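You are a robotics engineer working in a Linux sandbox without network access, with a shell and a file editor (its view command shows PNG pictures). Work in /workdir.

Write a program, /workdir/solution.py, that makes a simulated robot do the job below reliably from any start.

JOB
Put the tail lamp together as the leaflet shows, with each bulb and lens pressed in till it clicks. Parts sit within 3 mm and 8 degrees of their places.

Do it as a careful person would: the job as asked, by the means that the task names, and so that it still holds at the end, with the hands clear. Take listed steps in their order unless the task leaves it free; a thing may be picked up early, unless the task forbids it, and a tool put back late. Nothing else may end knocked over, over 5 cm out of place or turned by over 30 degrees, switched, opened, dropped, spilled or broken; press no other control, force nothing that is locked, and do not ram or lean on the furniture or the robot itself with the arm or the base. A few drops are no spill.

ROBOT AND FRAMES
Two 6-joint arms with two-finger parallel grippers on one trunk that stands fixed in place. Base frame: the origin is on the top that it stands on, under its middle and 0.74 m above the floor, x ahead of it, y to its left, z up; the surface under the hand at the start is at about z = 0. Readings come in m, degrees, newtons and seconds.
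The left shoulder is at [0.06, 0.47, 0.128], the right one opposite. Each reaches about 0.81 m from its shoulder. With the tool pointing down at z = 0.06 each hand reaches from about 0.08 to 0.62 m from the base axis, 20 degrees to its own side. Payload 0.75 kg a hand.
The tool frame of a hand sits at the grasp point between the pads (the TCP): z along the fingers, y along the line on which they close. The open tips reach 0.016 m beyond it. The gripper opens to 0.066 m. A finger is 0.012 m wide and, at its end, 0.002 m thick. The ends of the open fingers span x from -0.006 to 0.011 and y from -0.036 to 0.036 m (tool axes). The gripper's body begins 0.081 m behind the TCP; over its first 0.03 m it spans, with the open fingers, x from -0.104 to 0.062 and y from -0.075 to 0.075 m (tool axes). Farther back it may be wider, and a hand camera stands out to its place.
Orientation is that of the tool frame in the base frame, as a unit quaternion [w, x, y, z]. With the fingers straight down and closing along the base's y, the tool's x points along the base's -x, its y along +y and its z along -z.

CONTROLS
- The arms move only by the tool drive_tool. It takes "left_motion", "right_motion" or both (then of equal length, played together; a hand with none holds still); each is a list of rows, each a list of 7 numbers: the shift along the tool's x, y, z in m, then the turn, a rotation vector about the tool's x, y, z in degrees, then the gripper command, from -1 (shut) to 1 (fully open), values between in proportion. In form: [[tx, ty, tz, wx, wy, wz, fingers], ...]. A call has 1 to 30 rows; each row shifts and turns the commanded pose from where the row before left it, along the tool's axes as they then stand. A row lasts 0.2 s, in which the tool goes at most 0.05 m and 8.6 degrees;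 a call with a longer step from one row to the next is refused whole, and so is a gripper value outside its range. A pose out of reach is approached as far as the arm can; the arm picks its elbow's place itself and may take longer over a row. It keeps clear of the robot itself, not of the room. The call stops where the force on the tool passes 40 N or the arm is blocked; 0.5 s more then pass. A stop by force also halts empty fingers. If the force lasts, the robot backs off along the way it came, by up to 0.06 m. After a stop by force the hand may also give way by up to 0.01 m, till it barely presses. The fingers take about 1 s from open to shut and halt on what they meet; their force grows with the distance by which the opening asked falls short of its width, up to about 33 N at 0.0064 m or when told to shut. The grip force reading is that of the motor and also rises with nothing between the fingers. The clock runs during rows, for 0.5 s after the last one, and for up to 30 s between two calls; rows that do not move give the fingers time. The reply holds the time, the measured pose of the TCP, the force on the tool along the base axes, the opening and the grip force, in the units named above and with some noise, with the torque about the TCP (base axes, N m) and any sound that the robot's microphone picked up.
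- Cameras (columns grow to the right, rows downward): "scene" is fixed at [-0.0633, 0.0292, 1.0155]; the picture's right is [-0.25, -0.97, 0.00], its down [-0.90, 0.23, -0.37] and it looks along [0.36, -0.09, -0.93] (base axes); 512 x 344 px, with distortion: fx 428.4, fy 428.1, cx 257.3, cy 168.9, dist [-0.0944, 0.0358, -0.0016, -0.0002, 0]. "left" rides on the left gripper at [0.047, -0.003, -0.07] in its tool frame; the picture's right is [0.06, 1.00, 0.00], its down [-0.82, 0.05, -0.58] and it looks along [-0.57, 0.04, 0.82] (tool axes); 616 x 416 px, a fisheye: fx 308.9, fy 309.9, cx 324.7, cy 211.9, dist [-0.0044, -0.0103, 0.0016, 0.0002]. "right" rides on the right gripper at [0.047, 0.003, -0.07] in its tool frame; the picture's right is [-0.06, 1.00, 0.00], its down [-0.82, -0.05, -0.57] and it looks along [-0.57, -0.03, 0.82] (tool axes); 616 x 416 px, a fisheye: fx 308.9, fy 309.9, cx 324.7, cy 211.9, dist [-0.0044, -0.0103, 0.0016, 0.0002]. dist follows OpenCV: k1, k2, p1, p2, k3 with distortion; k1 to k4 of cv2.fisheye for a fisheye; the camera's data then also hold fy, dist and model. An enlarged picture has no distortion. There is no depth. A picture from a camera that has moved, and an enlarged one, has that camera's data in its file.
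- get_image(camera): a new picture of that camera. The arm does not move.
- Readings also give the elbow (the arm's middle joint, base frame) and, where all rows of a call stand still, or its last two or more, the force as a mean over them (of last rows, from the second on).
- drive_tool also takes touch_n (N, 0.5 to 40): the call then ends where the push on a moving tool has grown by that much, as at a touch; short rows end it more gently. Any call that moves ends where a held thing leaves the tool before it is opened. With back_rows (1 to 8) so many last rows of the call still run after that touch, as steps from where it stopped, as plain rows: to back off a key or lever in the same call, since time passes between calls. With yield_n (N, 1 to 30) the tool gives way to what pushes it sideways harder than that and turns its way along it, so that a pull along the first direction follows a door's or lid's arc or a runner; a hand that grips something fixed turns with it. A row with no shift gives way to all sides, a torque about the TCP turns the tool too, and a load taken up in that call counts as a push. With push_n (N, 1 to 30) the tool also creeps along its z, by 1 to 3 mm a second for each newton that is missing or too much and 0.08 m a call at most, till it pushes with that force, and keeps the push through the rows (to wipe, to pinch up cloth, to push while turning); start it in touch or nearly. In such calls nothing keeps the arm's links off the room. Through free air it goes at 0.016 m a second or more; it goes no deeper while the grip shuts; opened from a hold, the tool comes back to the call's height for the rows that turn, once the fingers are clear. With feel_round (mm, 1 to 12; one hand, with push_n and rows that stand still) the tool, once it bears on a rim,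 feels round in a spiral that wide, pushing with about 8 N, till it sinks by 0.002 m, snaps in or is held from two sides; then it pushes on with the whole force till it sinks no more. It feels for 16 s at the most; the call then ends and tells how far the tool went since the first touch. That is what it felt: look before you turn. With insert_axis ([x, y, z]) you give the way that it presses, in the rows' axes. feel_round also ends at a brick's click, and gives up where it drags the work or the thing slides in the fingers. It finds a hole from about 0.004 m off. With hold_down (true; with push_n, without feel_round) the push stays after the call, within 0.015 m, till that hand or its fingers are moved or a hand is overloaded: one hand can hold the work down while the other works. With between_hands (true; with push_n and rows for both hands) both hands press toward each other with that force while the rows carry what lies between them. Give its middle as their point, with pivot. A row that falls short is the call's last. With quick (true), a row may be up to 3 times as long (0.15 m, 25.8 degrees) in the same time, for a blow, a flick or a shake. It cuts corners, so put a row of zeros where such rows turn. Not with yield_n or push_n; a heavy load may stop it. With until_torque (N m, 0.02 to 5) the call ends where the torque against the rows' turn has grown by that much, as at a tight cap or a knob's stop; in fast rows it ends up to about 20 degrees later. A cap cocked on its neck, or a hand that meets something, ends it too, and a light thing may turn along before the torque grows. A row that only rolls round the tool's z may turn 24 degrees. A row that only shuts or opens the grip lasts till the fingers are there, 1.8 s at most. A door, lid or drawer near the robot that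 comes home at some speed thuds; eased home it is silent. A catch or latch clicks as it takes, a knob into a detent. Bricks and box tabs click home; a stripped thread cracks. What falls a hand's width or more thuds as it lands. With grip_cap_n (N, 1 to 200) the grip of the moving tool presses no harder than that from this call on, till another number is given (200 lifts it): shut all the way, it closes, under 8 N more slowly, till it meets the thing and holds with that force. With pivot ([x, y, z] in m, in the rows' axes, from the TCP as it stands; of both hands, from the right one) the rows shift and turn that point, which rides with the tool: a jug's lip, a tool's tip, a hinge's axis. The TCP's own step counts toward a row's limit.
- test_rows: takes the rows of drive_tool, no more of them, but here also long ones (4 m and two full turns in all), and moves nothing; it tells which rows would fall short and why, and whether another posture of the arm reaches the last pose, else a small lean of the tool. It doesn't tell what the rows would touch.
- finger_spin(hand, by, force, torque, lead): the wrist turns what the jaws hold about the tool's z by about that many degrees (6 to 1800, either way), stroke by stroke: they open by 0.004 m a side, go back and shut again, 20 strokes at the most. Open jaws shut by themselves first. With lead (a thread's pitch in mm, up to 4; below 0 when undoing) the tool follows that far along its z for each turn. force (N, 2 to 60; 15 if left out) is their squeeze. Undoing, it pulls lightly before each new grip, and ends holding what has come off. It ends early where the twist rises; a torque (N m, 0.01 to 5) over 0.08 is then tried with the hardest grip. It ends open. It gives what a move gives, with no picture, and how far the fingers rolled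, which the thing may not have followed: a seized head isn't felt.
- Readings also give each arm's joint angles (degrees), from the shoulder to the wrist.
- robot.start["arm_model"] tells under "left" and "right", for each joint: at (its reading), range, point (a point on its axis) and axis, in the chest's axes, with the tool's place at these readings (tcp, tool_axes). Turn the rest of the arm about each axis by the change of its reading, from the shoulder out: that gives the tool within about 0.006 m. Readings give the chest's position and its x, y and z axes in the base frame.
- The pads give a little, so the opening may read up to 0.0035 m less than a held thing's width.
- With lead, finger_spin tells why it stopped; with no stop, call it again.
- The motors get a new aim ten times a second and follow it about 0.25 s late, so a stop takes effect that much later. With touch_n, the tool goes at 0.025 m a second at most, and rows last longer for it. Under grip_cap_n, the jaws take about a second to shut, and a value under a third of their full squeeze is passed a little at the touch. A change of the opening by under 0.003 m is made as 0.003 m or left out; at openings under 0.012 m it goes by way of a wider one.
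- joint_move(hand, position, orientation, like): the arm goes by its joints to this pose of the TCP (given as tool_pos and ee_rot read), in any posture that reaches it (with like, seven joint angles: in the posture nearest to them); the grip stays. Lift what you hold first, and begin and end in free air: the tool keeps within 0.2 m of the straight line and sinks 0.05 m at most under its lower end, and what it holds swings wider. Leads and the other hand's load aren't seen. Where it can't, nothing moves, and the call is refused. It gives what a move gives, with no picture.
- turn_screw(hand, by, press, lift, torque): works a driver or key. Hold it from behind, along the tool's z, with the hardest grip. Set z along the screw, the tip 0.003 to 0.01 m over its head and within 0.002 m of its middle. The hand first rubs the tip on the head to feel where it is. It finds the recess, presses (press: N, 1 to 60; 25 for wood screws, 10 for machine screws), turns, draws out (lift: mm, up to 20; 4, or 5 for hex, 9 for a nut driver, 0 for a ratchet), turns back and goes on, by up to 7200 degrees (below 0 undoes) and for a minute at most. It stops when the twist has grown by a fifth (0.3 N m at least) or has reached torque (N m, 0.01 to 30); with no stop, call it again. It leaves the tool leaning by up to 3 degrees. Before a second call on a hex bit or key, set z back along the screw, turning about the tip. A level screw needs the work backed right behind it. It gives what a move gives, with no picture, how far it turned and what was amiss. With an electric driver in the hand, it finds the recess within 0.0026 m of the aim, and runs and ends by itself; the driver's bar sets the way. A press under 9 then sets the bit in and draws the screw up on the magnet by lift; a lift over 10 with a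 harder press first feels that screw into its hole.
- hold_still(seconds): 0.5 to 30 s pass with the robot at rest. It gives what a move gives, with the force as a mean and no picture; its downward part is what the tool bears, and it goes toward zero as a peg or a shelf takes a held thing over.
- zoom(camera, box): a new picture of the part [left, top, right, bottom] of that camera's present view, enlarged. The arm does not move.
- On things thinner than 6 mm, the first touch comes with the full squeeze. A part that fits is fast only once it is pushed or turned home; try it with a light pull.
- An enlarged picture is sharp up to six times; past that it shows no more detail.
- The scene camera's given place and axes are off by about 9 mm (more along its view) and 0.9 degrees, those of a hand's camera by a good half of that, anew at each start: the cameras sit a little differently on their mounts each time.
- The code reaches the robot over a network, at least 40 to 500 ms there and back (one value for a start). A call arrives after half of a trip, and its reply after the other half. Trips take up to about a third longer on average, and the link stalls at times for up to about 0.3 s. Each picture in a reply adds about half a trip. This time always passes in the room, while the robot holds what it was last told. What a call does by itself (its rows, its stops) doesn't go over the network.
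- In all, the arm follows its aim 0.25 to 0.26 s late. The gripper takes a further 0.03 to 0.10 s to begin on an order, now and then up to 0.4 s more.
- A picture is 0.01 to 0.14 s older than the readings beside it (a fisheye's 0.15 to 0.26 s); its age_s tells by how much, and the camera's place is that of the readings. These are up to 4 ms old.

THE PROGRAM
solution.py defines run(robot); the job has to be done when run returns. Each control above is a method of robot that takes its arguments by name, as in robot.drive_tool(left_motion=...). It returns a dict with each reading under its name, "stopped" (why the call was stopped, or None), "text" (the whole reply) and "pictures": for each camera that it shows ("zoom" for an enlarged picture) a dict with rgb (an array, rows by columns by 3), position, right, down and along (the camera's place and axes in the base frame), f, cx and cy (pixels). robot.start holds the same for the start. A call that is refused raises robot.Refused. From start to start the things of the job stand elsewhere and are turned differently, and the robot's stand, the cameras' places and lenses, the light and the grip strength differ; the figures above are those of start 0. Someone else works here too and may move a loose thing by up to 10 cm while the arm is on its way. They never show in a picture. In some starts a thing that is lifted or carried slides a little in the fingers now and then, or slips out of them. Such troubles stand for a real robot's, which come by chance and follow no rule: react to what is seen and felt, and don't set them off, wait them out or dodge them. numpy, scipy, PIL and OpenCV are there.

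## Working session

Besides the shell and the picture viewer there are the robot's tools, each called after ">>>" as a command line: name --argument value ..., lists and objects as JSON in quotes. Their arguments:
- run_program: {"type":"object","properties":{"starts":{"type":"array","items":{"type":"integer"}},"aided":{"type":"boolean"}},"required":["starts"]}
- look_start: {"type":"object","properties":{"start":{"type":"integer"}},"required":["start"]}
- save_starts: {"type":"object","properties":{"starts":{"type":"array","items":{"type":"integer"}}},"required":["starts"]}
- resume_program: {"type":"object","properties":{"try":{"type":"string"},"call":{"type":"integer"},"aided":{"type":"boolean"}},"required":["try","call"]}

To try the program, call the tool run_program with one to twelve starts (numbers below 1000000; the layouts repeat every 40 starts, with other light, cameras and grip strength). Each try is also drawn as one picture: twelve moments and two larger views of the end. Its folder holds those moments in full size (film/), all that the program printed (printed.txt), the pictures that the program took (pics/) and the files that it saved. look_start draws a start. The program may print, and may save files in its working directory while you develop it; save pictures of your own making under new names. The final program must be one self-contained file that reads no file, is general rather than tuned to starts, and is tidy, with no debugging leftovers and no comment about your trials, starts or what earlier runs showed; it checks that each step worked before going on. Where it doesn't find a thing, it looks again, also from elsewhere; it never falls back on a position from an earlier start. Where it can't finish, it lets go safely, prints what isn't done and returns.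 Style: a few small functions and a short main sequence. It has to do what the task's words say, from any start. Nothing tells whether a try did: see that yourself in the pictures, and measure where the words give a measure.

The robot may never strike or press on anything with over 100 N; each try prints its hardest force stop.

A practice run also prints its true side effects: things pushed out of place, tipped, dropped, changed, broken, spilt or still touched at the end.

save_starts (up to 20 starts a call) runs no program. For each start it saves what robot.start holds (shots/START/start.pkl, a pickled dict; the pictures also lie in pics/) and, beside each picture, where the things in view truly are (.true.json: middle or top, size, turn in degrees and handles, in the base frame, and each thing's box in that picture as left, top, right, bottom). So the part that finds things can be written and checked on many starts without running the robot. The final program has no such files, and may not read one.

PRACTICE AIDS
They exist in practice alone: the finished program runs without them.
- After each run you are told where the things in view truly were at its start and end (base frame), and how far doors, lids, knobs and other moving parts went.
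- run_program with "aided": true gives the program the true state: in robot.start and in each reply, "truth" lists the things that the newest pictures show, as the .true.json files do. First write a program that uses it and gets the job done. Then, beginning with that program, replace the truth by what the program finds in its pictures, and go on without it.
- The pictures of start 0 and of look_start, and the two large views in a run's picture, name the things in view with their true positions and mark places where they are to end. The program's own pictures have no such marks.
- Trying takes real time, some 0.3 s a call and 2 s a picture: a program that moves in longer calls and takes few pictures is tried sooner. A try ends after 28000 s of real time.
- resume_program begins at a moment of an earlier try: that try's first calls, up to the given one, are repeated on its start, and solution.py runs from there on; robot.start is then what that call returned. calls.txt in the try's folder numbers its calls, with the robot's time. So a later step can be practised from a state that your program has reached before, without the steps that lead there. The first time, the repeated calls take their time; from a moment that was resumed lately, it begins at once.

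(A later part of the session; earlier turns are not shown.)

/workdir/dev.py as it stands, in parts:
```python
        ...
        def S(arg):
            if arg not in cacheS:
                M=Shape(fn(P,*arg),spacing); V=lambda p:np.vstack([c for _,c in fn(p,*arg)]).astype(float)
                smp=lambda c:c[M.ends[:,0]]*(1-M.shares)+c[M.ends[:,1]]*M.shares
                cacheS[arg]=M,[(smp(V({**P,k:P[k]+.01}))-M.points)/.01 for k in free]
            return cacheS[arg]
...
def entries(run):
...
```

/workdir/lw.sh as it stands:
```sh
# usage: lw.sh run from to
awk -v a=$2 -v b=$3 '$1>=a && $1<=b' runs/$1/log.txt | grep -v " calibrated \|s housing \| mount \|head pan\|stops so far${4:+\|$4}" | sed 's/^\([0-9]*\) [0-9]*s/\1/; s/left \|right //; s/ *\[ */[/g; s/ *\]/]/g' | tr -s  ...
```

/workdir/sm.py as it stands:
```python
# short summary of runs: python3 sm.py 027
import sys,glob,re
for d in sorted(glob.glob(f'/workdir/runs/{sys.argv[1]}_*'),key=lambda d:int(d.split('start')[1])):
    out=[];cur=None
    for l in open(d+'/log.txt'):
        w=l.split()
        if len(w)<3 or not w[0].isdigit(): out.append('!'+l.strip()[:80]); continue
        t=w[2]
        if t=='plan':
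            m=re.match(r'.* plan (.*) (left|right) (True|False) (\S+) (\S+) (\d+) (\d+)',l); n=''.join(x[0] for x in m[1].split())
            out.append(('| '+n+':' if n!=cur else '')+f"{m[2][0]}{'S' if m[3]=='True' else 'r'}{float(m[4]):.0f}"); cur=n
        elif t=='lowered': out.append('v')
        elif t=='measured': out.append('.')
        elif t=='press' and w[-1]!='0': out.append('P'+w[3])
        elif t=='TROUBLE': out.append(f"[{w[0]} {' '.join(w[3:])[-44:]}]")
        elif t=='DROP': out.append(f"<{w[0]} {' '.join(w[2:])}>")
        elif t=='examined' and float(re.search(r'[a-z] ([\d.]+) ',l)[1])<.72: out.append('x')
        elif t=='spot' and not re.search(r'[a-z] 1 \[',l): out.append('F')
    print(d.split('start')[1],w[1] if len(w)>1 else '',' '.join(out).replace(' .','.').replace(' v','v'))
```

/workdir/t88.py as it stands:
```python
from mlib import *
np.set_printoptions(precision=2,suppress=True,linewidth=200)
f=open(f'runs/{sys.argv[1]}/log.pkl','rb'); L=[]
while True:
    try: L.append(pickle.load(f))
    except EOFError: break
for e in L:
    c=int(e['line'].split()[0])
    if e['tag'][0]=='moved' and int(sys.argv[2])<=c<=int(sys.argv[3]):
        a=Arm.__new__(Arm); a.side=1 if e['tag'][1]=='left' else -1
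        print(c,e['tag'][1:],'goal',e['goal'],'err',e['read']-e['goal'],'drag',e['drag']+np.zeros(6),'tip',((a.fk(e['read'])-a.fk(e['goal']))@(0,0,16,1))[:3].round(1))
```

```bash
cd /workdir; python3 sm.py 037 | cut -c1-900
```

```text
1022 1314s | r:lS4......v. | sb:lS24...v. P16 | lab:lS21....v. P16 | rab:lr35 lr28 rS18...v. P16 | sl:rr26 lS1...v. P20 | lil:rS3...v. P24 | ril:rS0...v. P24
1023 1198s x x | r:lS18....v. | sb:lr33 rS17...v. P20 | lab:lr34 lS26...v. P12 | rab:rS22...v. P20 | sl:rS0.....v. P24 | lil:rS3......v. P24 | ril:rS0.....v. P24
1024 1066s | r:lS2....v. | sb:lS25...v. P20 | lab:lS18...v. P16 | rab:lr28 rS24...v. P16 | sl:rS1....v. P24 | lil:lS5...v. P20 | ril:rr13 rS0...v. P20
1025 1202s x x | r:lS2....v. | sb:lr24 lS18...v. P16 | lab:lS17....v. P16 | rab:lS17....v. P12 | sl:rr20 rS1.....v. P24 | lil:rS5.....v. P24 | ril:rS0.....v. P24
1028 1214s x | r:lS2...v. | sb:lS18...v..v. P16 | lab:lS18...v. P16 | rab:lr36 lS19...v. P16 | sl:rS1....v. P24 | lil:lS4...v. P24 | ril:rS1....v. P24
1030 2593s | r:lS2...v. | sb:lr43 rS19 [154 stop bulb the stop bulb is not where it was] lS21....v. P20 | lab:lS23...v. P16 | rab:rr31 rS26....v. P16 x x x x F | sl:rr340 [440 stop lens the fingers missed the stop lens] x F rr348 [460 stop lens the fingers missed the stop lens] F rr351 [481 stop lens the fingers missed the stop lens] x F F x F rr359 [524 stop lens the fingers missed the stop lens] x F x F x F rr360 [569 stop lens the fingers missed the stop lens] F rr353 [591 stop lens the fingers missed the stop lens] x F rr357 [610 stop lens the fingers missed the stop lens] x F x F x F F F x F F F x F F rr366 [704 stop lens the fingers missed the stop lens] x F x F F x F F F F x F F rr366 [792 stop lens the fingers missed the stop lens] x F x F F x F F F F F F F F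 F F F F F F F F F F F F [946 stop lens did not find the stop lens] x F x F rr371 [985 stop lens the fingers missed the sto
1031 1549s | r:lS4......v. | sb:lr25 lS29....v. P16 | lab:lr48 [224 left amber bulb a pose was out of reach] lr50 [236 left amber bulb a pose was out of reach] lr69 [250 left amber bulb a pose was out of reach] lr86 lS19...v. P32 | rab:lr31 lr29 rS18...v. P20 | sl:rS0...v. P24 F | lil:rS25......v. P24 | ril:rS0...v. P24
1032 1030s | r:lS2...v. | sb:lr40 lS24...v. P20 | lab:lS19....v. P16 | rab:lS23...v. P20 | sl:rS0......v. P24 | lil:rS1...v. P24 | ril:rS0...v. P20
1033 1120s | r:lS2...v. | sb:lr24 lS22...v. P16 | lab:lS22...v. P20 | rab:lr42 rS19....v. P20 | sl:rS1......v. P24 | lil:lS1....v. P24 | ril:rr5 rS0...v. P24
1036 1283s | r:lS2...v. | sb:lS19....v. P20 | lab:lr30 lS19...v. P16 | rab:lS21.....v. [289 ee how the right amber bulb sits in the hand] lS26...v. P16 | sl:rS0......v.....v. P24 | lil:lS1......v. P20 | ril:rS1....v. P28
1037 1039s | r:lS2.....v. | sb:lS19...v. P16 | lab:lr31 lS21...v. P20 | rab:rS25...v. P20 | sl:rS1....v. P24 | lil:rS6...v. P24 | ril:rS0....v. P24
1039 1217s | r:lS2......v. | sb:lr26 lS20....v. P16 | lab:lr43 lS16....v. P16 | rab:lr28 lS27...v. P16 | sl:rS0...v. P24 | lil:rr12 rS1...v. P24 | ril:rS0...v. P24
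```

```bash
cd /workdir; W=200 sh lw.sh 037_start1030 360 465 | grep -v "trued\|knocked" | cut -c1-220; grep "examined stop lens" runs/037_start1030/log.txt | head -3 | cut -c1-200
```

```text
363 spot stop lens 1[]
368 spot stop lens 1[]
372 spot stop lens 1[]
376 spot stop lens 1[]
380 spot stop lens 1[(0.77, 91)]
382 spot stop lens 1[(0.76, 14), (0.32, 63)]
383 examined stop lens 0.6 -0.09[283.3 -273.6 21.6][-0. -0. 1.] TRUE[290. -275. 29.] 37.0 92[-0.001, 0.058]
387 spot stop lens 1[]
389 spot stop lens 1[]
393 spot stop lens 1[]
397 spot stop lens 1[]
401 spot stop lens 1[]
405 spot stop lens 1[]
407 spot stop lens 1[]
411 spot stop lens 1[]
415 spot stop lens 1[]
419 spot stop lens 1[]
423 spot stop lens 1[]
427 spot stop lens 12[(0.85, 6), (0.6, 4), (0.59, 4), (0.58, 27), (0.52, 11)]
430 examined stop lens 0.88 0[285.4 -277. 28.1][-1. -0. -0.] TRUE[290. -275. 29.] 37.0 92[-0.001, 0.058]
430 plan stop lens False 340.01 45.7 35 55[268. -365.3 61.5]
434 pregrasp stop lens 0.94 0.9[0.2 -0.4 -0.2 -0.2 -0. 0.4]
438 gripped stop lens 37.8 33.0[-0. 0.4 0.8 -0. 0.2 0.1]
440 TROUBLE stop lens the fingers missed the stop lens
443 spot stop lens 1[(0.74, 10), (0.31, 54)]
444 examined stop lens 0.63 -0.09[292.8 -286.2 21.1][-0. -0. 1.] TRUE[296. -281. 29.] 39.0 92[-0.001, 0.058]
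447 spot stop lens 12[(0.78, 10), (0.61, 14), (0.55, 7), (0.48, 34), (0.47, 6)]
451 examined stop lens 0.91 0[291.1 -283.5 28.1][-1. 0. -0.] TRUE[296. -281. 29.] 39.0 92[-0.001, 0.058]
451 plan stop lens False 348.33 45.7 25 65[263.3 -392.1 61.5]
454 pregrasp stop lens 0.91 0.89[-0. -0.7 0.3 -0.3 0.5 -0.3]
458 gripped stop lens 38.0 33.6[0.3 -0.3 0.1 -0.2 0.1 0.]
460 TROUBLE stop lens the fingers missed the stop lens
463 spot stop lens 1[(0.46, 11)]
56 188s examined stop lens 0.94 0.1 [ 287.1 -276.4   22.9] [0. 0. 1.] TRUE [ 292. -275.   23.] 56.0 0 [0.0, 0.046]
339 874s examined stop lens 0.65 -0.08 [ 286.4 -279.7   21.2] [-0. -0.  1.] TRUE [ 290. -275.   29.] 37.0 92 [-0.001, 0.058]
350 887s examined stop lens 0.65 -0.09 [ 286.6 -279.8   21.3] [-0. -0.  1.] TRUE [ 290. -275.   29.] 37.0 92 [-0.001, 0.058]
```

View /workdir/runs/037_start1030/film.png

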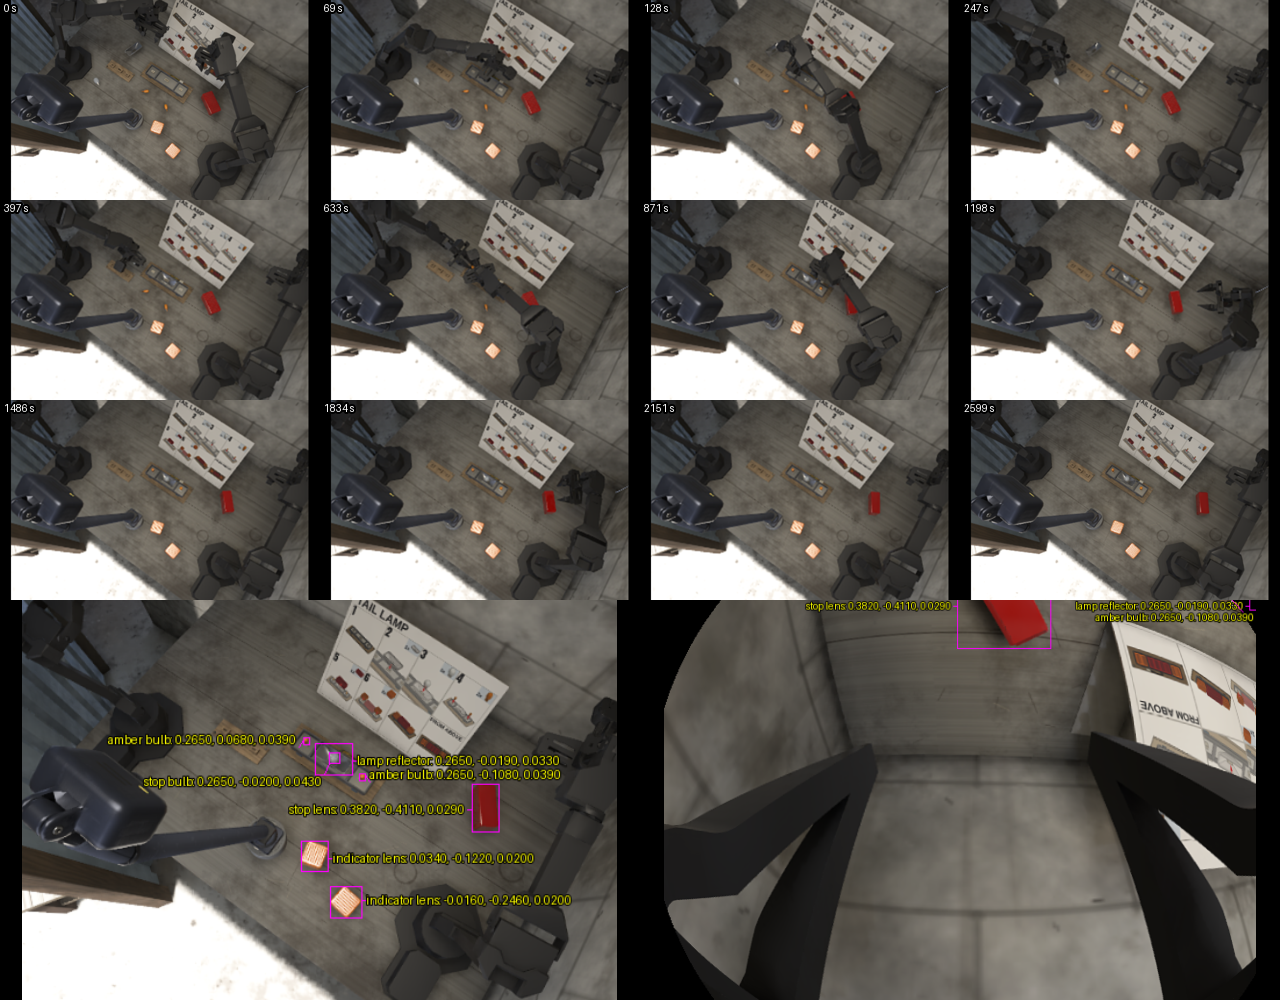

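```bash
cd /workdir; python3 - <<'E'
from mlib import *
last=None
for e in entries('037_start1030'):
    for t in e.get('true') or []:
        if 'stop lens' in t['name'] or 'stop bulb' in t['name']:
            k=(t['name'],tuple(np.round(np.array(t['centre'])*1000)),t['yaw'],t['tilt'])
            if int(e['line'].split()[0])<180 and k not in globals().setdefault('S',set()): S.add(k); print(e['line'][:40],k[0],np.array(k[1]),k[2:])
E
W=200 sh lw.sh 037_start1030 118 160 | grep -v "trued\|knocked" | cut -c1-200; python3 t88.py 037_start1030 138 160 | cut -c1-200
```

```text
3 4s mount left 0.97 [-0.2 -5.  -1.5  0. stop bulb [ 52. 285.  13.] (-102.0, 90)
3 4s mount left 0.97 [-0.2 -5.  -1.5  0. stop lens [ 292. -275.   23.] (56.0, 0)
130 382s gripped stop bulb 45.1 17.4 [ 0 stop bulb [ 52. 285.  13.] (64.0, 90)
146 413s spot stop bulb 1 [(0.78, 3), (0 stop bulb [253. 179.  13.] (0.0, 90)
154 434s pregrasp stop bulb 0.16 0.39 [- stop bulb [323. 217.  13.] (-71.0, 76)
172 479s gripped stop bulb 24.1 19.3 [-0 stop bulb [320. 217.  13.] (-81.0, 86)
179 495s trued 0.8 [-1.   0.3 -0.3 -0.3  stop bulb [266. -22. 104.] (91.0, 11)
120 spot stop bulb 1[(0.77, 2)]
123 examined stop bulb 0.79 0[48.6 285.6 12.4][0. 1. 0.] TRUE[52. 285. 13.] -102.0 90[0.0, 0.026]
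123 plan stop bulb False 42.73 46 25 5[250. 197.9 15.4]
126 pregrasp stop bulb 0.8 0.77[-0.4 0.6 -0. 0.4 0.5 -1.3]
130 gripped stop bulb 45.1 17.4[0.3 0.2 0.6 -0. 0.1 0.1]
146 spot stop bulb 1[(0.78, 3), (0.37, 54)]
149 examined stop bulb 0.76 0[247. 176.6 13.5][-0.3 0.9 -0.] TRUE[253. 179. 13.] 0.0 90[-0.004, 0.03]
149 plan stop bulb True 19.03 26 35 55[259.8 -21.7 25.]
154 pregrasp stop bulb 0.16 0.39[-0.7 -0.4 -1.1 -0.5 -0.3 -0.6]
154 TROUBLE stop bulb the stop bulb is not where it was
160 spot stop bulb 1[(0.68, 72), (0.41, 52)]
138 ('left', 0) goal [  59.58    8.5   119.31   -5.38   49.32 -119.53] err [-0.05  0.06  0.14  0.    0.    0.18] drag [ 0.    1.    1.   -0.89 -1.    1.  ] tip [-0.3  1.1 -1. ]
139 ('left', 0) goal [  59.58    8.99  119.58   -5.44   48.57 -119.43] err [-0.04  0.    0.01 -0.04  0.03  0.21] drag [ 0.    1.    1.   -0.92 -1.    1.  ] tip [ 0.2  0.4 -0.1]
140 ('left', 0) goal [  59.58    9.48  119.84   -5.51   47.82 -119.33] err [-0.08  0.12  0.2  -0.01  0.14  0.04] drag [-0.    1.    1.   -0.95 -1.    1.  ] tip [-0.7  2.2 -1.6]
142 ('left', 0) goal [  60.13    3.68  116.56   -4.87   57.36 -119.78] err [-0.04 -0.34  0.24  0.11 -0.1  -0.18] drag [ 1. -1. -1.  1.  1. -1.] tip [-0.5  0.6  1. ]
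143 ('left', 0) goal [  60.09   -0.08  112.55   -4.4    64.9  -120.69] err [-0.08 -0.2  -0.1   0.18  0.24 -0.37] drag [-0.63 -1.   -1.    1.    1.   -1.  ] tip [-0.2  0.2  1.6]
145 ('left', 0) goal [  69.35  -10.21  122.34  -19.06   57.06 -119.36] err [-0.36 -0.24 -0.15  0.41 -0.23 -0.48] drag [ 1. -1.  1. -1. -1.  1.] tip [ 1.1 -0.8  2. ]
148 ('left', 0) goal [  44.69   14.95   99.07   14.53   80.15 -142.13] err [-0.18  0.07 -0.02  0.12  0.21 -0.11] drag [-1.  1. -1.  1.  1. -1.] tip [ 0.1  0.8 -0.1]
150 ('left', 0) goal [  4.49 -14.94  89.95   0.29  89.48  -3.2 ] err [-0.13 -0.27 -0.15 -0.1   0.06 -0.07] drag [-1. -1. -1. -1.  1.  1.] tip [-0.6  1.2  2.4]
152 ('right', 0) goal [ 68.53  38.98  69.24  20.56  37.51 -29.31] err [ 0.32 -0.24  0.11  0.26 -0.61 -0.17] drag [ 1.  1. -1.  1. -1. -1.] tip [-2.8  2.6  3.3]
155 ('right', 0) goal [ 68.86  36.37  65.67  18.23  42.86 -26.67] err [ 0.    0.02  0.12  0.34 -0.03 -0.3 ] drag [ 1. -1. -1. -1.  1.  1.] tip [-0.9 -0.  -0.7]
157 ('right', 0) goal [  4.3  -15.33  90.24   2.32  88.17   1.51] err [ 0.04 -0.67  0.43  0.14 -0.03  0.11] drag [-1. -1.  1. -1.  1.  1.] tip [-3.   0.5  1.2]
159 ('left', 0) goal [48.47 15.13 90.97 11.32 90.18 29.29] err [ 0.18  0.1   0.16 -0.07  0.11 -0.11] drag [1. 1. 1. 1. 1. 1.] tip [-1.5  0.4 -1.2]
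```

```bash
cd /workdir; ls runs/037_start1030/film; ls runs/037_start1030/pics | sed -n 1,400p | grep png | tr '\n' ' ' | cut -c1-2500; sed -n 75,130p runs/037_start1030/calls.txt | cut -c1-120
```

```text
00_0s.png
01_69s.png
02_128s.png
03_247s.png
04_397s.png
05_633s.png
06_871s.png
07_1198s.png
08_1486s.png
09_1834s.png
10_2151s.png
11_2599s.png
000_left.png 000_right.png 000_scene.png 003_zoom.png 007_zoom.png 008_zoom.png 010_zoom.png 014_zoom.png 018_zoom.png 021_zoom.png 027_zoom.png 030_zoom.png 035_zoom.png 039_zoom.png 042_zoom.png 048_zoom.png 051_zoom.png 056_zoom.png 060_zoom.png 064_zoom.png 065_zoom.png 066_zoom.png 067_zoom.png 068_zoom.png 069_zoom.png 073_zoom.png 074_zoom.png 076_zoom.png 077_zoom.png 080_zoom.png 081_zoom.png 083_zoom.png 084_zoom.png 086_zoom.png 091_zoom.png 092_zoom.png 094_zoom.png 097_zoom.png 098_zoom.png 1000_zoom.png 1002_zoom.png 1006_zoom.png 1008_zoom.png 100_zoom.png 1012_zoom.png 1013_zoom.png 1016_zoom.png 1017_zoom.png 101_zoom.png 1020_zoom.png 1022_zoom.png 1023_zoom.png 1024_zoom.png 1025_zoom.png 1026_zoom.png 1027_zoom.png 1030_zoom.png 1031_zoom.png 1033_zoom.png 1034_zoom.png 1036_zoom.png 1039_zoom.png 103_zoom.png 1051_zoom.png 1052_zoom.png 1055_zoom.png 1056_zoom.png 1059_zoom.png 1061_zoom.png 1062_zoom.png 1063_zoom.png 1064_zoom.png 1065_zoom.png 1066_zoom.png 1069_zoom.png 1070_zoom.png 1072_zoom.png 1073_zoom.png 1076_zoom.png 107_zoom.png 1080_zoom.png 1082_zoom.png 1083_zoom.png 1085_zoom.png 1089_zoom.png 108_zoom.png 1091_zoom.png 1095_zoom.png 1097_zoom.png 1101_zoom.png 1104_zoom.png 1109_zoom.png 1111_zoom.png 1115_zoom.png 1117_zoom.png 1119_zoom.png 111_zoom.png 1121_zoom.png 1122_zoom.png 1125_zoom.png 1129_zoom.png 123_zoom.png 124_zoom.png 127_zoom.png 128_zoom.png 131_zoom.png 132_zoom.png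 135_zoom.png 136_zoom.png 143_zoom.png 147_zoom.png 148_zoom.png 151_zoom.png 154_zoom.png 176_zoom.png 177_zoom.png 179_zoom.png 185_zoom.png 191_zoom.png 194_zoom.png 195_zoom.png 197_zoom.png 200_zoom.png 211_zoom.png 212_zoom.png 216_zoom.png 217_zoom.png 222_zoom.png 223_zoom.png 225_zoom.png 226_zoom.png 229_zoom.png 230_zoom.png 236_zoom.png 248_zoom.png 249_zoom.png 251_zoom.png 255_zoom.png 265_zoom.png 266_zoom.png 269_zoom.png 270_zoom.png 274_zoom.png 275_zoom.png 277_zoom.png 278_zoom.png 283_zoom.png 297_zoom.png 298_zoom.png 300_zoom.png 304_zoom.png 326_zoom.png 327_zoom.png 329_zoom.png 332_zoom.png 344_zoom.png 345_zoom.png 348_zoom.png 349_zoom.png 351_zoom.png 352_zoom.png 357_zoom.png 358_zoom.png 361_zoom.png 362_zoom.png 367_zoom.png 382_zoom.png 383_zoom.png 385_zoom.png 386_zoom.png 387_zoom.png 388_zoom.png 389_zoom.png 390_zoom.png 393_zoom.png 394_zoom.png 396_zoom.png 397_zoom.png 401_zoom.png 403_zoom.png 407_zoom.png 413_zoom.png 417_zoom.png 421_zoom.png 425_zoom.png 427_zoom.png 428_zoom.png 432_zoom.pn
75 229.2 s drive_tool
76 229.5 s zoom
77 230.1 s zoom
78 234.0 s drive_tool
79 234.2 s zoom
80 235.2 s zoom
81 241.1 s drive_tool
82 241.3 s zoom
83 247.3 s drive_tool
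84 249.9 s drive_tool
85 250.1 s zoom
86 250.7 s zoom
87 258.1 s drive_tool
88 259.2 s drive_tool
89 259.4 s zoom
90 263.5 s drive_tool
91 265.9 s drive_tool
92 268.2 s drive_tool
93 270.5 s drive_tool
94 272.0 s drive_tool
95 274.3 s drive_tool
96 278.2 s drive_tool
97 279.6 s joint_move
98 284.4 s drive_tool
99 284.6 s zoom
100 285.0 s zoom
101 300.0 s drive_tool
102 300.2 s zoom
103 300.6 s zoom
104 307.3 s drive_tool
105 309.6 s drive_tool
106 309.9 s zoom
107 310.2 s zoom
108 316.8 s drive_tool
109 317.0 s zoom
110 317.3 s zoom
111 322.5 s drive_tool
112 324.8 s drive_tool
113 325.9 s joint_move
114 330.6 s drive_tool
115 334.6 s drive_tool
116 334.8 s zoom
117 342.5 s drive_tool
118 343.6 s drive_tool
119 347.0 s drive_tool
120 347.2 s zoom
121 348.2 s zoom
122 354.1 s drive_tool
123 354.3 s zoom
124 370.7 s drive_tool
125 371.9 s drive_tool
126 372.1 s zoom
127 375.5 s drive_tool
128 377.8 s drive_tool
129 380.1 s drive_tool
130 381.6 s drive_tool
```

```bash
cd /workdir/runs/037_start1030/film; python3 -c "
import cv2,numpy as np
ims=[cv2.imread(f) for f in ('02_128s.png','03_247s.png','04_397s.png','05_633s.png')]
print(ims[0].shape)
h,w=ims[0].shape[:2]
ims=[cv2.resize(i[int(h*.1):int(h*.9),int(w*.4):],None,fx=2.5*344/h,fy=2.5*344/h,interpolation=cv2.INTER_CUBIC) for i in ims]
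cv2.imwrite('/workdir/v/a.png',np.vstack([np.hstack(ims[:2]),np.hstack(ims[2:])]))"
```

```text
(400, 640, 3)
```

View /workdir/v/a.png

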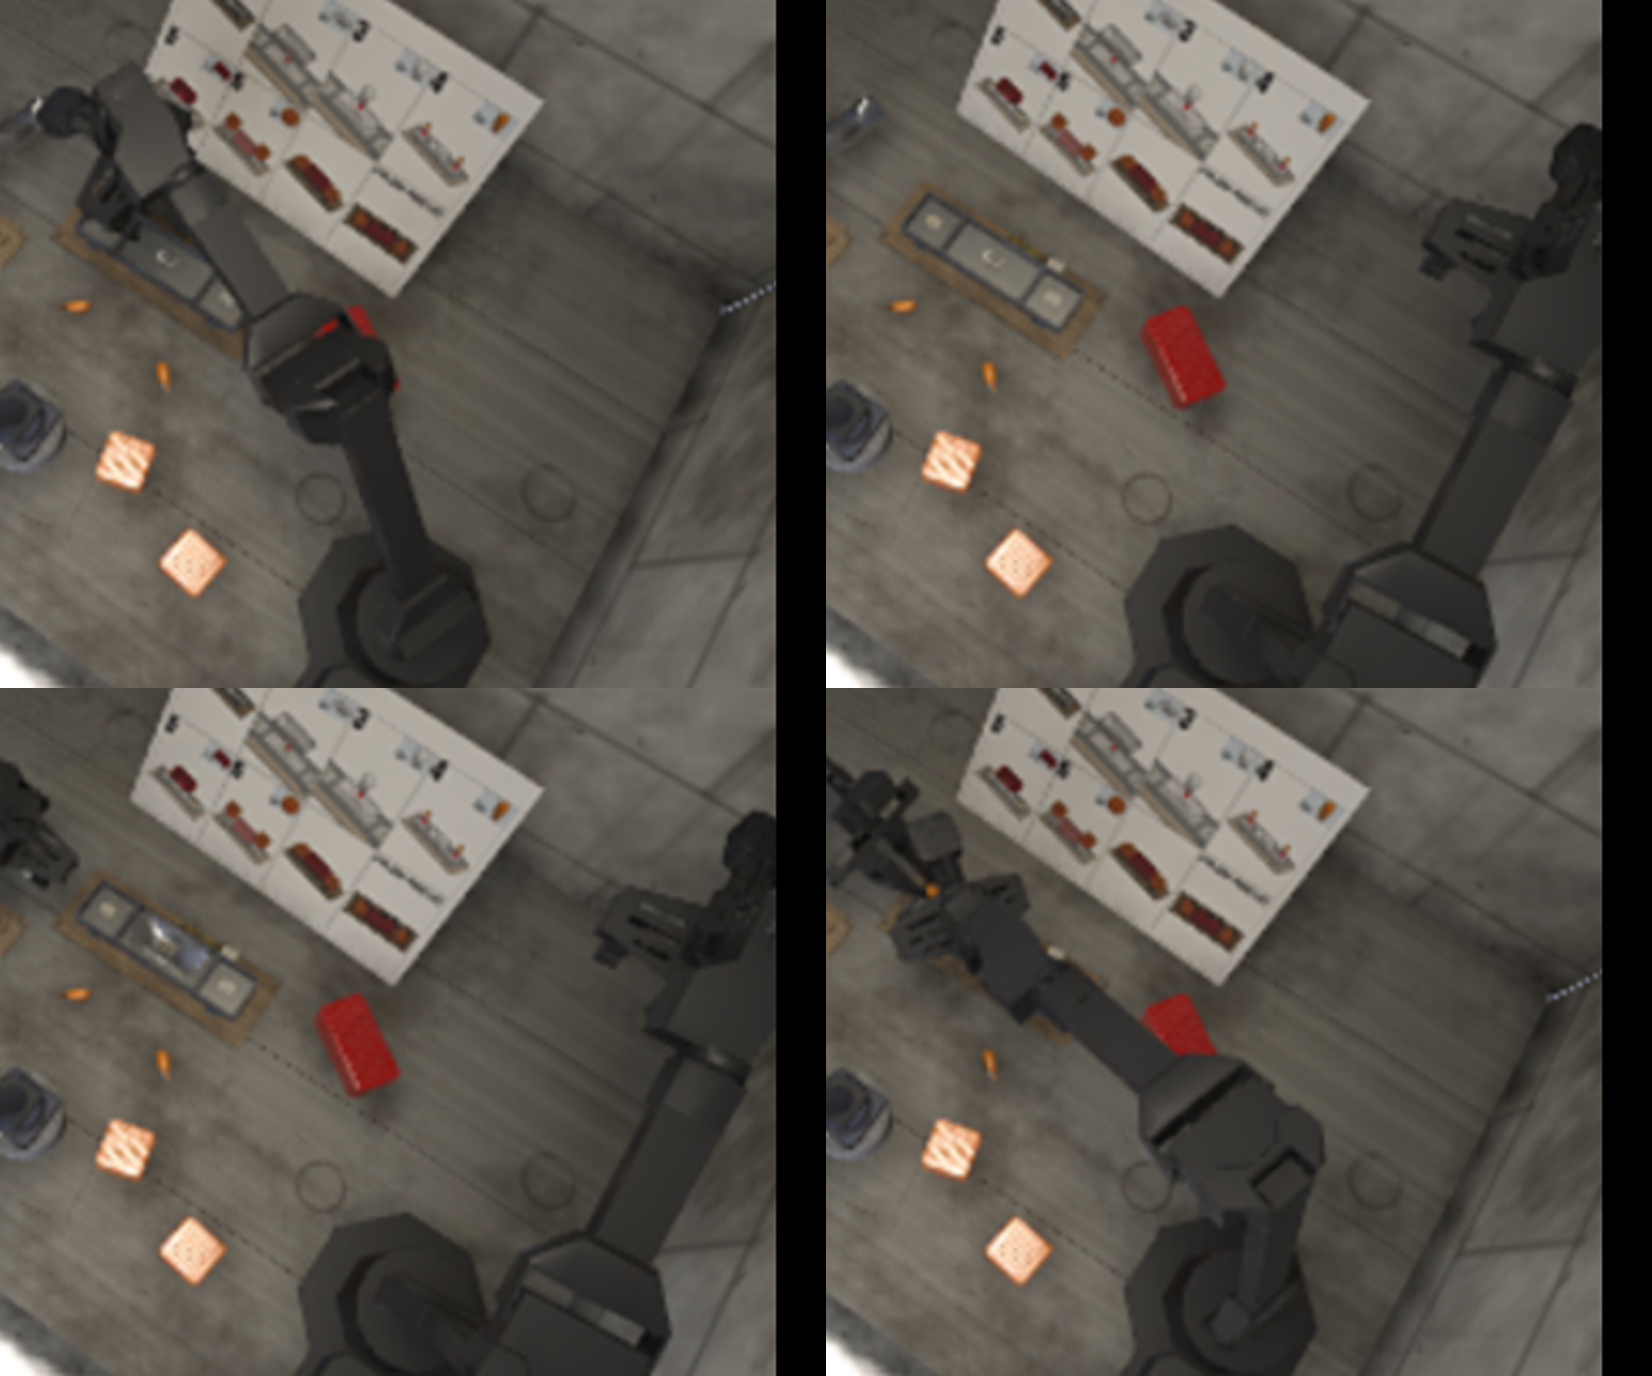

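```bash
cd /workdir; python3 - <<'E'
from mlib import *
for e in entries('037_start1030'):
    c=int(e['line'].split()[0])
    if 225<c<345:
        T=[t for t in e.get('true') or [] if 'stop lens' in t['name']]
        if e['tag'][0] not in('trued','knocked'): print(e['line'][:110],'|',[(np.round(np.array(t['centre'])*1000),t['yaw'],t['tilt']) for t in T])
E
python3 t88.py 037_start1030 255 336 | cut -c1-200 | grep right
```

```text
227 moved | []
229 622s measured left amber bulb 0.86 [0.1 0.2 0.4 0.  0.  1.5] [ 0.6 86.2 73.7 -0.8 -0.6  1.7] TRUE [265.  6 | [(array([ 292., -275.,   23.]), 56.0, 0)]
230 moved | []
232 633s measured left amber bulb 0.88 [-0.   0.2  0.   0.   0.   0. ] [-0.9 88.5 52.6  0.1 -0.1 -0.1] TRUE [2 | [(array([ 292., -275.,   23.]), 56.0, 0)]
233 moved | []
234 moved | []
235 moved | []
237 642s measured left amber bulb 0.88 [ 0.   0.2 -0.   0.   0.   0. ] [ 0.1 88.1 35.7 -0.1 -0.   0. ] TRUE [2 | [(array([ 292., -275.,   23.]), 56.0, 0)]
238 moved | []
238 648s lowered [1.2, -3.1, 0.0] [-0.   0.5 -1.3] | [(array([ 292., -275.,   23.]), 56.0, 0)]
240 648s measured left amber bulb 0.84 [-0.1  0.1 -0.   0.   0.  -0. ] [-0.2 88.8 21.9  0.4 -0.3 -0.3] TRUE [2 | [(array([ 292., -275.,   23.]), 56.0, 0)]
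242 moved | []
243 moved | []
244 moved | []
245 665s in place left amber bulb 0.9 [ 1.9  0.3 -1.2 -0.1 -0.9  0.3] TRUE [265.  68.  40.] 89.0 0 [0.021, 0.0 | [(array([ 292., -275.,   23.]), 56.0, 0)]
247 moved | []
248 moved | []
248 674s press 4 [2.3, -4.5, 6.9] [-0.6 -0.7  0.1] 0 | [(array([ 292., -275.,   23.]), 56.0, 0)]
249 moved | []
249 676s press 8 [3.5, -6.2, 9.8] [-0.6 -0.7  0.2] 0 | [(array([ 292., -275.,   23.]), 56.0, 0)]
250 moved | []
250 677s press 12 [1.3, -3.2, 12.3] [-0.3 -0.5  0.3] 0 | [(array([ 292., -275.,   23.]), 56.0, 0)]
251 679s told drive_tool ['heard: snap'] | [(array([ 292., -275.,   23.]), 56.0, 0)]
251 moved | []
251 679s press 16 [2.3, -3.8, 14.2] [-0.2 -0.2  1. ] 1 | [(array([ 292., -275.,   23.]), 56.0, 0)]
252 moved | []
253 moved | []
255 moved | []
257 moved | []
258 693s spot right amber bulb 1 [(0.75, 2)] | [(array([ 292., -275.,   23.]), 56.0, 0)]
260 moved | []
261 698s examined right amber bulb 0.89 0 [ 140.9 -101.     7.5] [-0.  1. -0.] TRUE [146. -99.   8.] -134.0 90 | [(array([ 292., -275.,   23.]), 56.0, 0)]
261 698s plan right amber bulb right False 31.04 15 10 10 [131.  -92.4   8. ] | [(array([ 292., -275.,   23.]), 56.0, 0)]
262 moved | []
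264 708s pregrasp right amber bulb 0.96 0.89 [ 0.  -0.4 -0.4 -0.3  0.  -0. ] | [(array([ 292., -275.,   23.]), 56.0, 0)]
265 moved | []
266 moved | []
267 moved | []
268 moved | []
269 720s gripped right amber bulb 14.1 18.0 [ 0.2 -0.1  0.8  0.1  0.1 -0.1] | [(array([ 292., -275.,   23.]), 56.0, 0)]
270 moved | []
271 moved | []
272 moved | []
273 moved | []
274 moved | []
275 moved | []
276 moved | []
277 moved | []
278 moved | []
279 moved | []
281 moved | []
282 moved | []
284 moved | []
285 750s spot right amber bulb 1 [(0.86, 4)] | [(array([ 292., -275.,   23.]), 56.0, 0)]
287 moved | []
288 754s examined right amber bulb 0.95 0 [ 143.9 -108.     7.4] [0.3 1.  0. ] TRUE [ 149. -106.    7.] -132.0 | [(array([ 292., -275.,   23.]), 56.0, 0)]
288 754s plan right amber bulb right True 26.17 15 40 50 [ 259.5 -109.7   23.5] | [(array([ 292., -275.,   23.]), 56.0, 0)]
289 moved | []
291 763s pregrasp right amber bulb 0.95 0.94 [ 0.  -0.1 -0.1 -0.1  0.1  0. ] | [(array([ 292., -275.,   23.]), 56.0, 0)]
292 moved | []
293 moved | []
294 moved | []
295 moved | []
296 moved | []
297 778s gripped right amber bulb 13.9 18.2 [-0.3  1.1 -0.9 -0.  -0.1  0.2] | [(array([ 290., -275.,   29.]), 37.0, 92)]
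298 moved | []
299 moved | []
301 moved | []
303 791s measured right amber bulb 0.88 [-0.1  0.1  0.1 -0.  -0.  -0. ] [  1.9 -86.5  73.2  -1.4  -0.9 179.5]  | [(array([ 290., -275.,   29.]), 37.0, 92)]
304 moved | []
305 moved | []
307 804s measured right amber bulb 0.82 [ 0.7 -1.5  1.1  0.   0.  -1.5] [  0.  -87.8  52.6  -0.1   0.7 178.2]  | [(array([ 290., -275.,   29.]), 37.0, 92)]
308 moved | []
310 810s measured right amber bulb 0.86 [-0.5  1.8 -1.   0.   0.   0. ] [   0.4  -89.7   34.6   -0.1    0.2 -1 | [(array([ 290., -275.,   29.]), 37.0, 92)]
311 moved | []
312 moved | []
313 moved | []
314 moved | []
316 822s measured right amber bulb 0.86 [-0.   0.1  0.   0.  -0.   0. ] [ -0.6 -88.1  34.7   0.1  -0.  180. ]  | [(array([ 290., -275.,   29.]), 37.0, 92)]
317 moved | []
317 828s lowered [3.4, 2.9, 0.5] [ 0.6 -0.2 -1.5] | [(array([ 290., -275.,   29.]), 37.0, 92)]
319 828s measured right amber bulb 0.83 [ 0.1  0.4 -0.  -0.  -0.  -0. ] [  0.1 -88.6  22.   -0.4   0.1 180. ]  | [(array([ 290., -275.,   29.]), 37.0, 92)]
321 moved | []
322 moved | []
323 moved | []
324 845s in place right amber bulb 0.92 [-1.7  0.1 -1.9 -0.5  0.4 -0. ] TRUE [ 265. -108.   40.] -89.0 0 [0.02 | [(array([ 290., -275.,   29.]), 37.0, 92)]
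326 moved | []
327 moved | []
328 moved | []
329 moved | []
330 moved | []
330 861s press 4 [2.3, 1.6, 5.9] [-2.2  1.7  0.1] 0 | [(array([ 290., -275.,   29.]), 37.0, 92)]
331 moved | []
331 862s press 8 [2.9, 4.3, 9.9] [-2.2  1.5  0.1] 0 | [(array([ 290., -275.,   29.]), 37.0, 92)]
332 moved | []
332 864s press 12 [2.5, 4.0, 14.8] [-2.3  1.7  0.3] 0 | [(array([ 290., -275.,   29.]), 37.0, 92)]
333 866s told drive_tool ['heard: snap'] | [(array([ 290., -275.,   29.]), 37.0, 92)]
333 moved | []
333 866s press 16 [-1.5, -2.1, 15.1] [-0.9  1.4  0.4] 1 | [(array([ 290., -275.,   29.]), 37.0, 92)]
334 moved | []
335 moved | []
337 moved | []
338 874s spot stop lens 1 [(0.86, 4), (0.3, 41)] | [(array([ 290., -275.,   29.]), 37.0, 92)]
339 874s examined stop lens 0.65 -0.08 [ 286.4 -279.7   21.2] [-0. -0.  1.] TRUE [ 290. -275.   29.] 37.0 92 [ | [(array([ 290., -275.,   29.]), 37.0, 92)]
340 moved | []
257 ('right', 0) goal [65.33 11.55 95.28 20.72 80.09 63.51] err [ 0.04  0.15  0.16  0.02  0.1  -0.12] drag [ 1.  1.  1.  1. -1.  1.] tip [-0.9 -1.  -1.6]
260 ('right', 0) goal [ 60.98   1.69 119.11  25.75  53.66 -84.6 ] err [ 0.13 -0.26  0.03 -0.29 -0.17  0.57] drag [-1. -1.  1.  1. -1. -1.] tip [0.3 0.2 1.1]
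262 ('right', 0) goal [72.99 18.67 96.7   7.35 71.8  27.98] err [-0.1   0.03  0.32  0.09 -0.   -0.14] drag [ 1.  1. -1. -1.  1.  1.] tip [-0.2 -1.9 -1.6]
265 ('right', 0) goal [73.18 19.49 98.61  7.46 69.06 27.91] err [ 0.06  0.03  0.19 -0.01 -0.06  0.32] drag [ 1.  1.  1.  1. -1. -1.] tip [-0.6 -0.9 -1. ]
266 ('right', 0) goal [ 73.59  21.97 102.25   7.76  62.94  27.68] err [-0.05 -0.14  0.43 -0.1  -0.08 -0.18] drag [ 1.  1.  1.  1. -1. -1.] tip [-0.  -2.4 -0.8]
267 ('right', 0) goal [ 73.59  21.97 102.25   7.76  62.94  27.68] err [ 0.13  0.15 -0.06 -0.05  0.25  0.22] drag [ 1.  1.  1.  1. -1. -1.] tip [-1.  -0.7 -0.7]
268 ('right', 0) goal [ 73.59  21.97 102.25   7.76  62.94  27.68] err [ 0.02  0.1   0.04 -0.   -0.03 -0.04] drag [ 1.  1.  1.  1. -1. -1.] tip [-0.2 -0.3 -0.9]
270 ('right', 0) goal [73.61 17.33 98.85  7.46 71.05 28.45] err [-0.01 -0.02 -0.05 -0.08 -0.05  0.42] drag [ 0.29 -1.   -1.   -1.    1.    1.  ] tip [0.5 0.4 0.3]
271 ('right', 0) goal [ 69.79   6.91 113.75  13.49  54.07 107.99] err [ 0.05 -0.17  0.02  0.06  0.07  0.21] drag [-1. -1.  1.  1. -1.  1.] tip [-0.6  0.   1. ]
272 ('right', 0) goal [ 69.79   9.2  115.53  14.08  50.09 106.99] err [-0.2   0.13 -0.13  0.11  0.23 -0.21] drag [-1.  1.  1.  1. -1. -1.] tip [ 0.8 -0.3 -0.2]
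273 ('right', 0) goal [ 69.79   9.62 115.8   14.19  49.41 106.81] err [-0.13 -0.14  0.38 -0.14  0.04  0.21] drag [-0.  1.  1.  1. -1. -1.] tip [ 0.2 -2.7 -1. ]
274 ('right', 0) goal [ 69.79  10.07 116.08  14.32  48.69 106.62] err [-0.13 -0.03  0.17 -0.13  0.16  0.2 ] drag [ 0.  1.  1.  1. -1. -1.] tip [ 0.5 -1.9 -0.7]
275 ('right', 0) goal [ 69.79  10.54 116.35  14.44  47.98 106.42] err [-0.13 -0.12  0.2  -0.23  0.12 -0.01] drag [ 0.  1.  1.  1. -1. -1.] tip [ 0.8 -2.  -0.3]
276 ('right', 0) goal [ 69.79  11.01 116.61  14.58  47.26 106.21] err [-0.15 -0.11  0.25  0.12 -0.05  0.06] drag [ 0.  1.  1.  1. -1. -1.] tip [ 0.3 -1.3 -0.3]
277 ('right', 0) goal [ 69.79  11.49 116.86  14.71  46.55 106.01] err [-0.03  0.07  0.18 -0.15 -0.07  0.06] drag [ 0.  1.  1.  1. -1. -1.] tip [ 0.2 -1.4 -1.4]
278 ('right', 0) goal [ 69.79  11.97 117.1   14.85  45.84 105.8 ] err [-0.13 -0.07  0.2  -0.15  0.18  0.14] drag [ 0.  1.  1.  1. -1. -1.] tip [ 0.4 -2.2 -0.5]
279 ('right', 0) goal [ 69.79  12.47 117.33  15.    45.13 105.58] err [-0.11 -0.01  0.22  0.08  0.01 -0.05] drag [ 0.  1.  1.  1. -1. -1.] tip [-0.  -1.5 -0.8]
281 ('right', 0) goal [ 68.4    6.43 114.71  13.8   54.01 106.77] err [ 0.02 -0.23  0.28 -0.16 -0.05  0.03] drag [-1. -1. -1. -1.  1.  1.] tip [-0.2 -1.4  0. ]
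282 ('right', 0) goal [ 68.42   2.66 111.03  12.8   61.33 108.44] err [ 0.06 -0.29  0.25 -0.37 -0.14  0.33] drag [ 0.34 -1.   -1.   -1.    1.    1.  ] tip [ 0.5 -1.2  0.3]
284 ('right', 0) goal [ 65.05  -4.08 115.22  21.38  56.4  118.66] err [-0.04 -0.23 -0.05 -0.19 -0.05  0.15] drag [-1. -1.  1.  1. -1.  1.] tip [1.  0.1 1.6]
287 ('right', 0) goal [ 64.89  30.39  79.09  17.5   92.27 166.43] err [-0.07  0.06  0.34 -0.01  0.1  -0.03] drag [-1.  1. -1. -1.  1.  1.] tip [-0.4 -2.1 -1.5]
289 ('right', 0) goal [ 47.82   8.94 124.59  51.76  55.86  60.43] err [ 0.04 -0.13  0.04 -0.08 -0.04  0.03] drag [-1. -1.  1.  1. -1. -1.] tip [-0.1 -0.1  0.5]
292 ('right', 0) goal [ 49.54  10.65 125.1   53.58  53.51  59.32] err [ 0.01  0.09  0.12 -0.1   0.14  0.05] drag [ 1.  1.  1.  1. -1. -1.] tip [-1.1 -1.1 -1. ]
293 ('right', 0) goal [ 49.54  10.65 125.1   53.58  53.51  59.32] err [-0.1   0.15  0.05  0.02  0.07  0.1 ] drag [ 1.  1.  1.  1. -1. -1.] tip [ 0.  -0.7 -1. ]
294 ('right', 0) goal [ 53.48  14.99 125.71  58.37  48.47  56.27] err [-0.    0.04  0.19 -0.    0.02 -0.16] drag [ 1.  1.  1.  1. -1. -1.] tip [-0.9 -1.2 -0.9]
295 ('right', 0) goal [ 53.48  14.99 125.71  58.37  48.47  56.27] err [ 0.23 -0.04  0.18  0.01 -0.34  0.1 ] drag [ 1.  1.  1.  1. -1. -1.] tip [-1.  -0.2 -0.8]
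296 ('right', 0) goal [ 53.48  14.99 125.71  58.37  48.47  56.27] err [-0.15  0.   -0.09 -0.06  0.3  -0.02] drag [ 1.  1.  1.  1. -1. -1.] tip [ 0.3 -0.2  0.6]
298 ('right', 0) goal [ 53.36   7.71 123.23  52.39  54.33  66.17] err [-0.02 -0.3  -0.18  0.09 -0.17  0.33] drag [-1. -1. -1. -1.  1.  1.] tip [1.5 1.6 2.6]
299 ('right', 0) goal [  51.85   -5.54  136.85   89.79   14.92 -100.45] err [ 0.07 -0.48 -0.16  0.68 -0.35 -0.34] drag [-1. -1.  1.  1. -1. -1.] tip [1.7 0.9 4.8]
304 ('right', 0) goal [  51.58   -2.88  138.03  101.85   15.69 -112.82] err [ 0.23 -0.16 -0.17  0.71 -0.34 -0.33] drag [-1.  1.  1.  1.  1. -1.] tip [0.7 1.4 2.3]
305 ('right', 0) goal [  51.58   -2.88  138.03  101.85   15.69 -112.82] err [ 0.06 -0.1  -0.04 -1.39 -0.51  1.36] drag [-1.  1.  1.  1.  1. -1.] tip [ 0.5 -1.1 -0.6]
308 ('right', 0) goal [  50.39    0.34  138.94  110.2    18.51 -123.83] err [-0.21  0.13  0.06  0.32  0.42 -0.48] drag [-1.  1.  1.  1.  1. -1.] tip [ 0.2 -0.1 -0.3]
311 ('right', 0) goal [  50.64    0.42  138.7   110.19   18.34 -123.61] err [ 0.03 -0.04 -0.09 -2.55 -0.09  2.19] drag [-1.  1.  1.  1.  1. -1.] tip [-1.7 -0.6 -1.2]
312 ('right', 0) goal [  50.64    0.42  138.7   110.19   18.34 -123.61] err [ 0.07 -0.04  0.    1.85 -0.23 -1.42] drag [-1.  1.  1.  1.  1. -1.] tip [1.7 0.5 1.2]
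313 ('right', 0) goal [  50.64    0.42  138.7   110.19   18.34 -123.61] err [-0.41  0.29 -0.15 -0.94  0.52  0.57] drag [-1.  1.  1.  1.  1. -1.] tip [ 0.9 -0.3 -1. ]
314 ('right', 0) goal [  50.64    0.42  138.7   110.19   18.34 -123.61] err [ 0.08  0.04  0.14  0.45  0.05 -0.28] drag [-1.  1.  1.  1.  1. -1.] tip [-0.9 -0.2 -0.8]
317 ('right', 2) goal [  50.64    2.76  139.4   117.66   19.52 -131.53] err [ 0.16  0.03  0.09  1.15 -0.28 -1.32] drag [ 0.12  1.    1.    1.    1.   -1.  ] tip [ 0.4 -0.2 -0.5]
321 ('right', 0) goal [  46.81   -8.8   144.28   95.39   19.8  -111.45] err [ 0.53 -0.49  0.11  0.28 -0.45 -0.05] drag [-1. -1.  1. -1.  1.  1.] tip [-1.6  1.   2.2]
323 ('right', 0) goal [60.07 13.91 96.57  2.32 67.6  62.48] err [ 0.04 -0.01  0.15 -0.11  0.15  0.04] drag [ 1.  1. -1. -1.  1.  1.] tip [-0.7 -1.3 -0.8]
326 ('right', 0) goal [59.92 15.4  98.48  2.45 64.26 62.28] err [ 0.03  0.11 -0.01 -0.33 -0.06  0.09] drag [-1.  1.  1. -1. -1. -1.] tip [ 0.9 -0.3 -0.8]
327 ('right', 0) goal [59.92 15.4  98.48  2.45 64.26 62.28] err [ 0.11  0.06  0.1  -0.17  0.09 -0.01] drag [-1.  1.  1. -1. -1. -1.] tip [-0.7 -0.8 -1. ]
328 ('right', 0) goal [59.92 15.4  98.48  2.45 64.26 62.28] err [-0.02 -0.22  0.27  0.11  0.22  0.21] drag [-1.  1.  1. -1. -1. -1.] tip [-1.2 -1.7  0.3]
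329 ('right', 0) goal [59.92 15.4  98.48  2.45 64.26 62.28] err [-0.18  0.22 -0.22  0.19 -0.08 -0.34] drag [-1.  1.  1. -1. -1. -1.] tip [ 1.3  0.9 -0.5]
330 ('right', 4) goal [59.92 16.03 99.21  2.45 62.9  62.28] err [-0.18 -0.13 -0.42  0.07 -0.   -0.32] drag [ 0.  1.  1.  0. -1.  0.] tip [2.3 1.8 3. ]
331 ('right', 8) goal [59.92 16.03 99.21  2.45 62.9  62.28] err [-0.12 -0.13 -0.41 -0.11  0.02 -0.18] drag [ 0.  0. -0. -0.  0.  0.] tip [2.3 1.6 2.9]
332 ('right', 12) goal [59.92 16.03 99.21  2.45 62.9  62.28] err [-0.14 -0.13 -0.35 -0.04 -0.12 -0.24] drag [0. 0. 0. 0. 0. 0.] tip [2.4 1.8 2.7]
333 ('right', 16) goal [59.92 16.03 99.21  2.45 62.9  62.28] err [-0.04 -0.26 -0.16  0.07 -0.14 -0.31] drag [0. 0. 0. 0. 0. 0.] tip [1.  1.5 2.7]
334 ('right', 0) goal [59.92 13.66 95.93  2.45 68.56 62.28] err [ 0.03  0.17 -0.23  0.06 -0.19 -0.13] drag [ 0. -1. -1.  0.  1.  0.] tip [ 0.6  1.8 -0.1]
335 ('right', 0) goal [59.94 11.73 90.76  2.5  75.4  62.17] err [ 0.02 -0.17  0.22  0.25 -0.66  0.  ] drag [ 0.41 -1.   -1.    0.79  1.   -1.  ] tip [-0.2  1.7  0.2]
```

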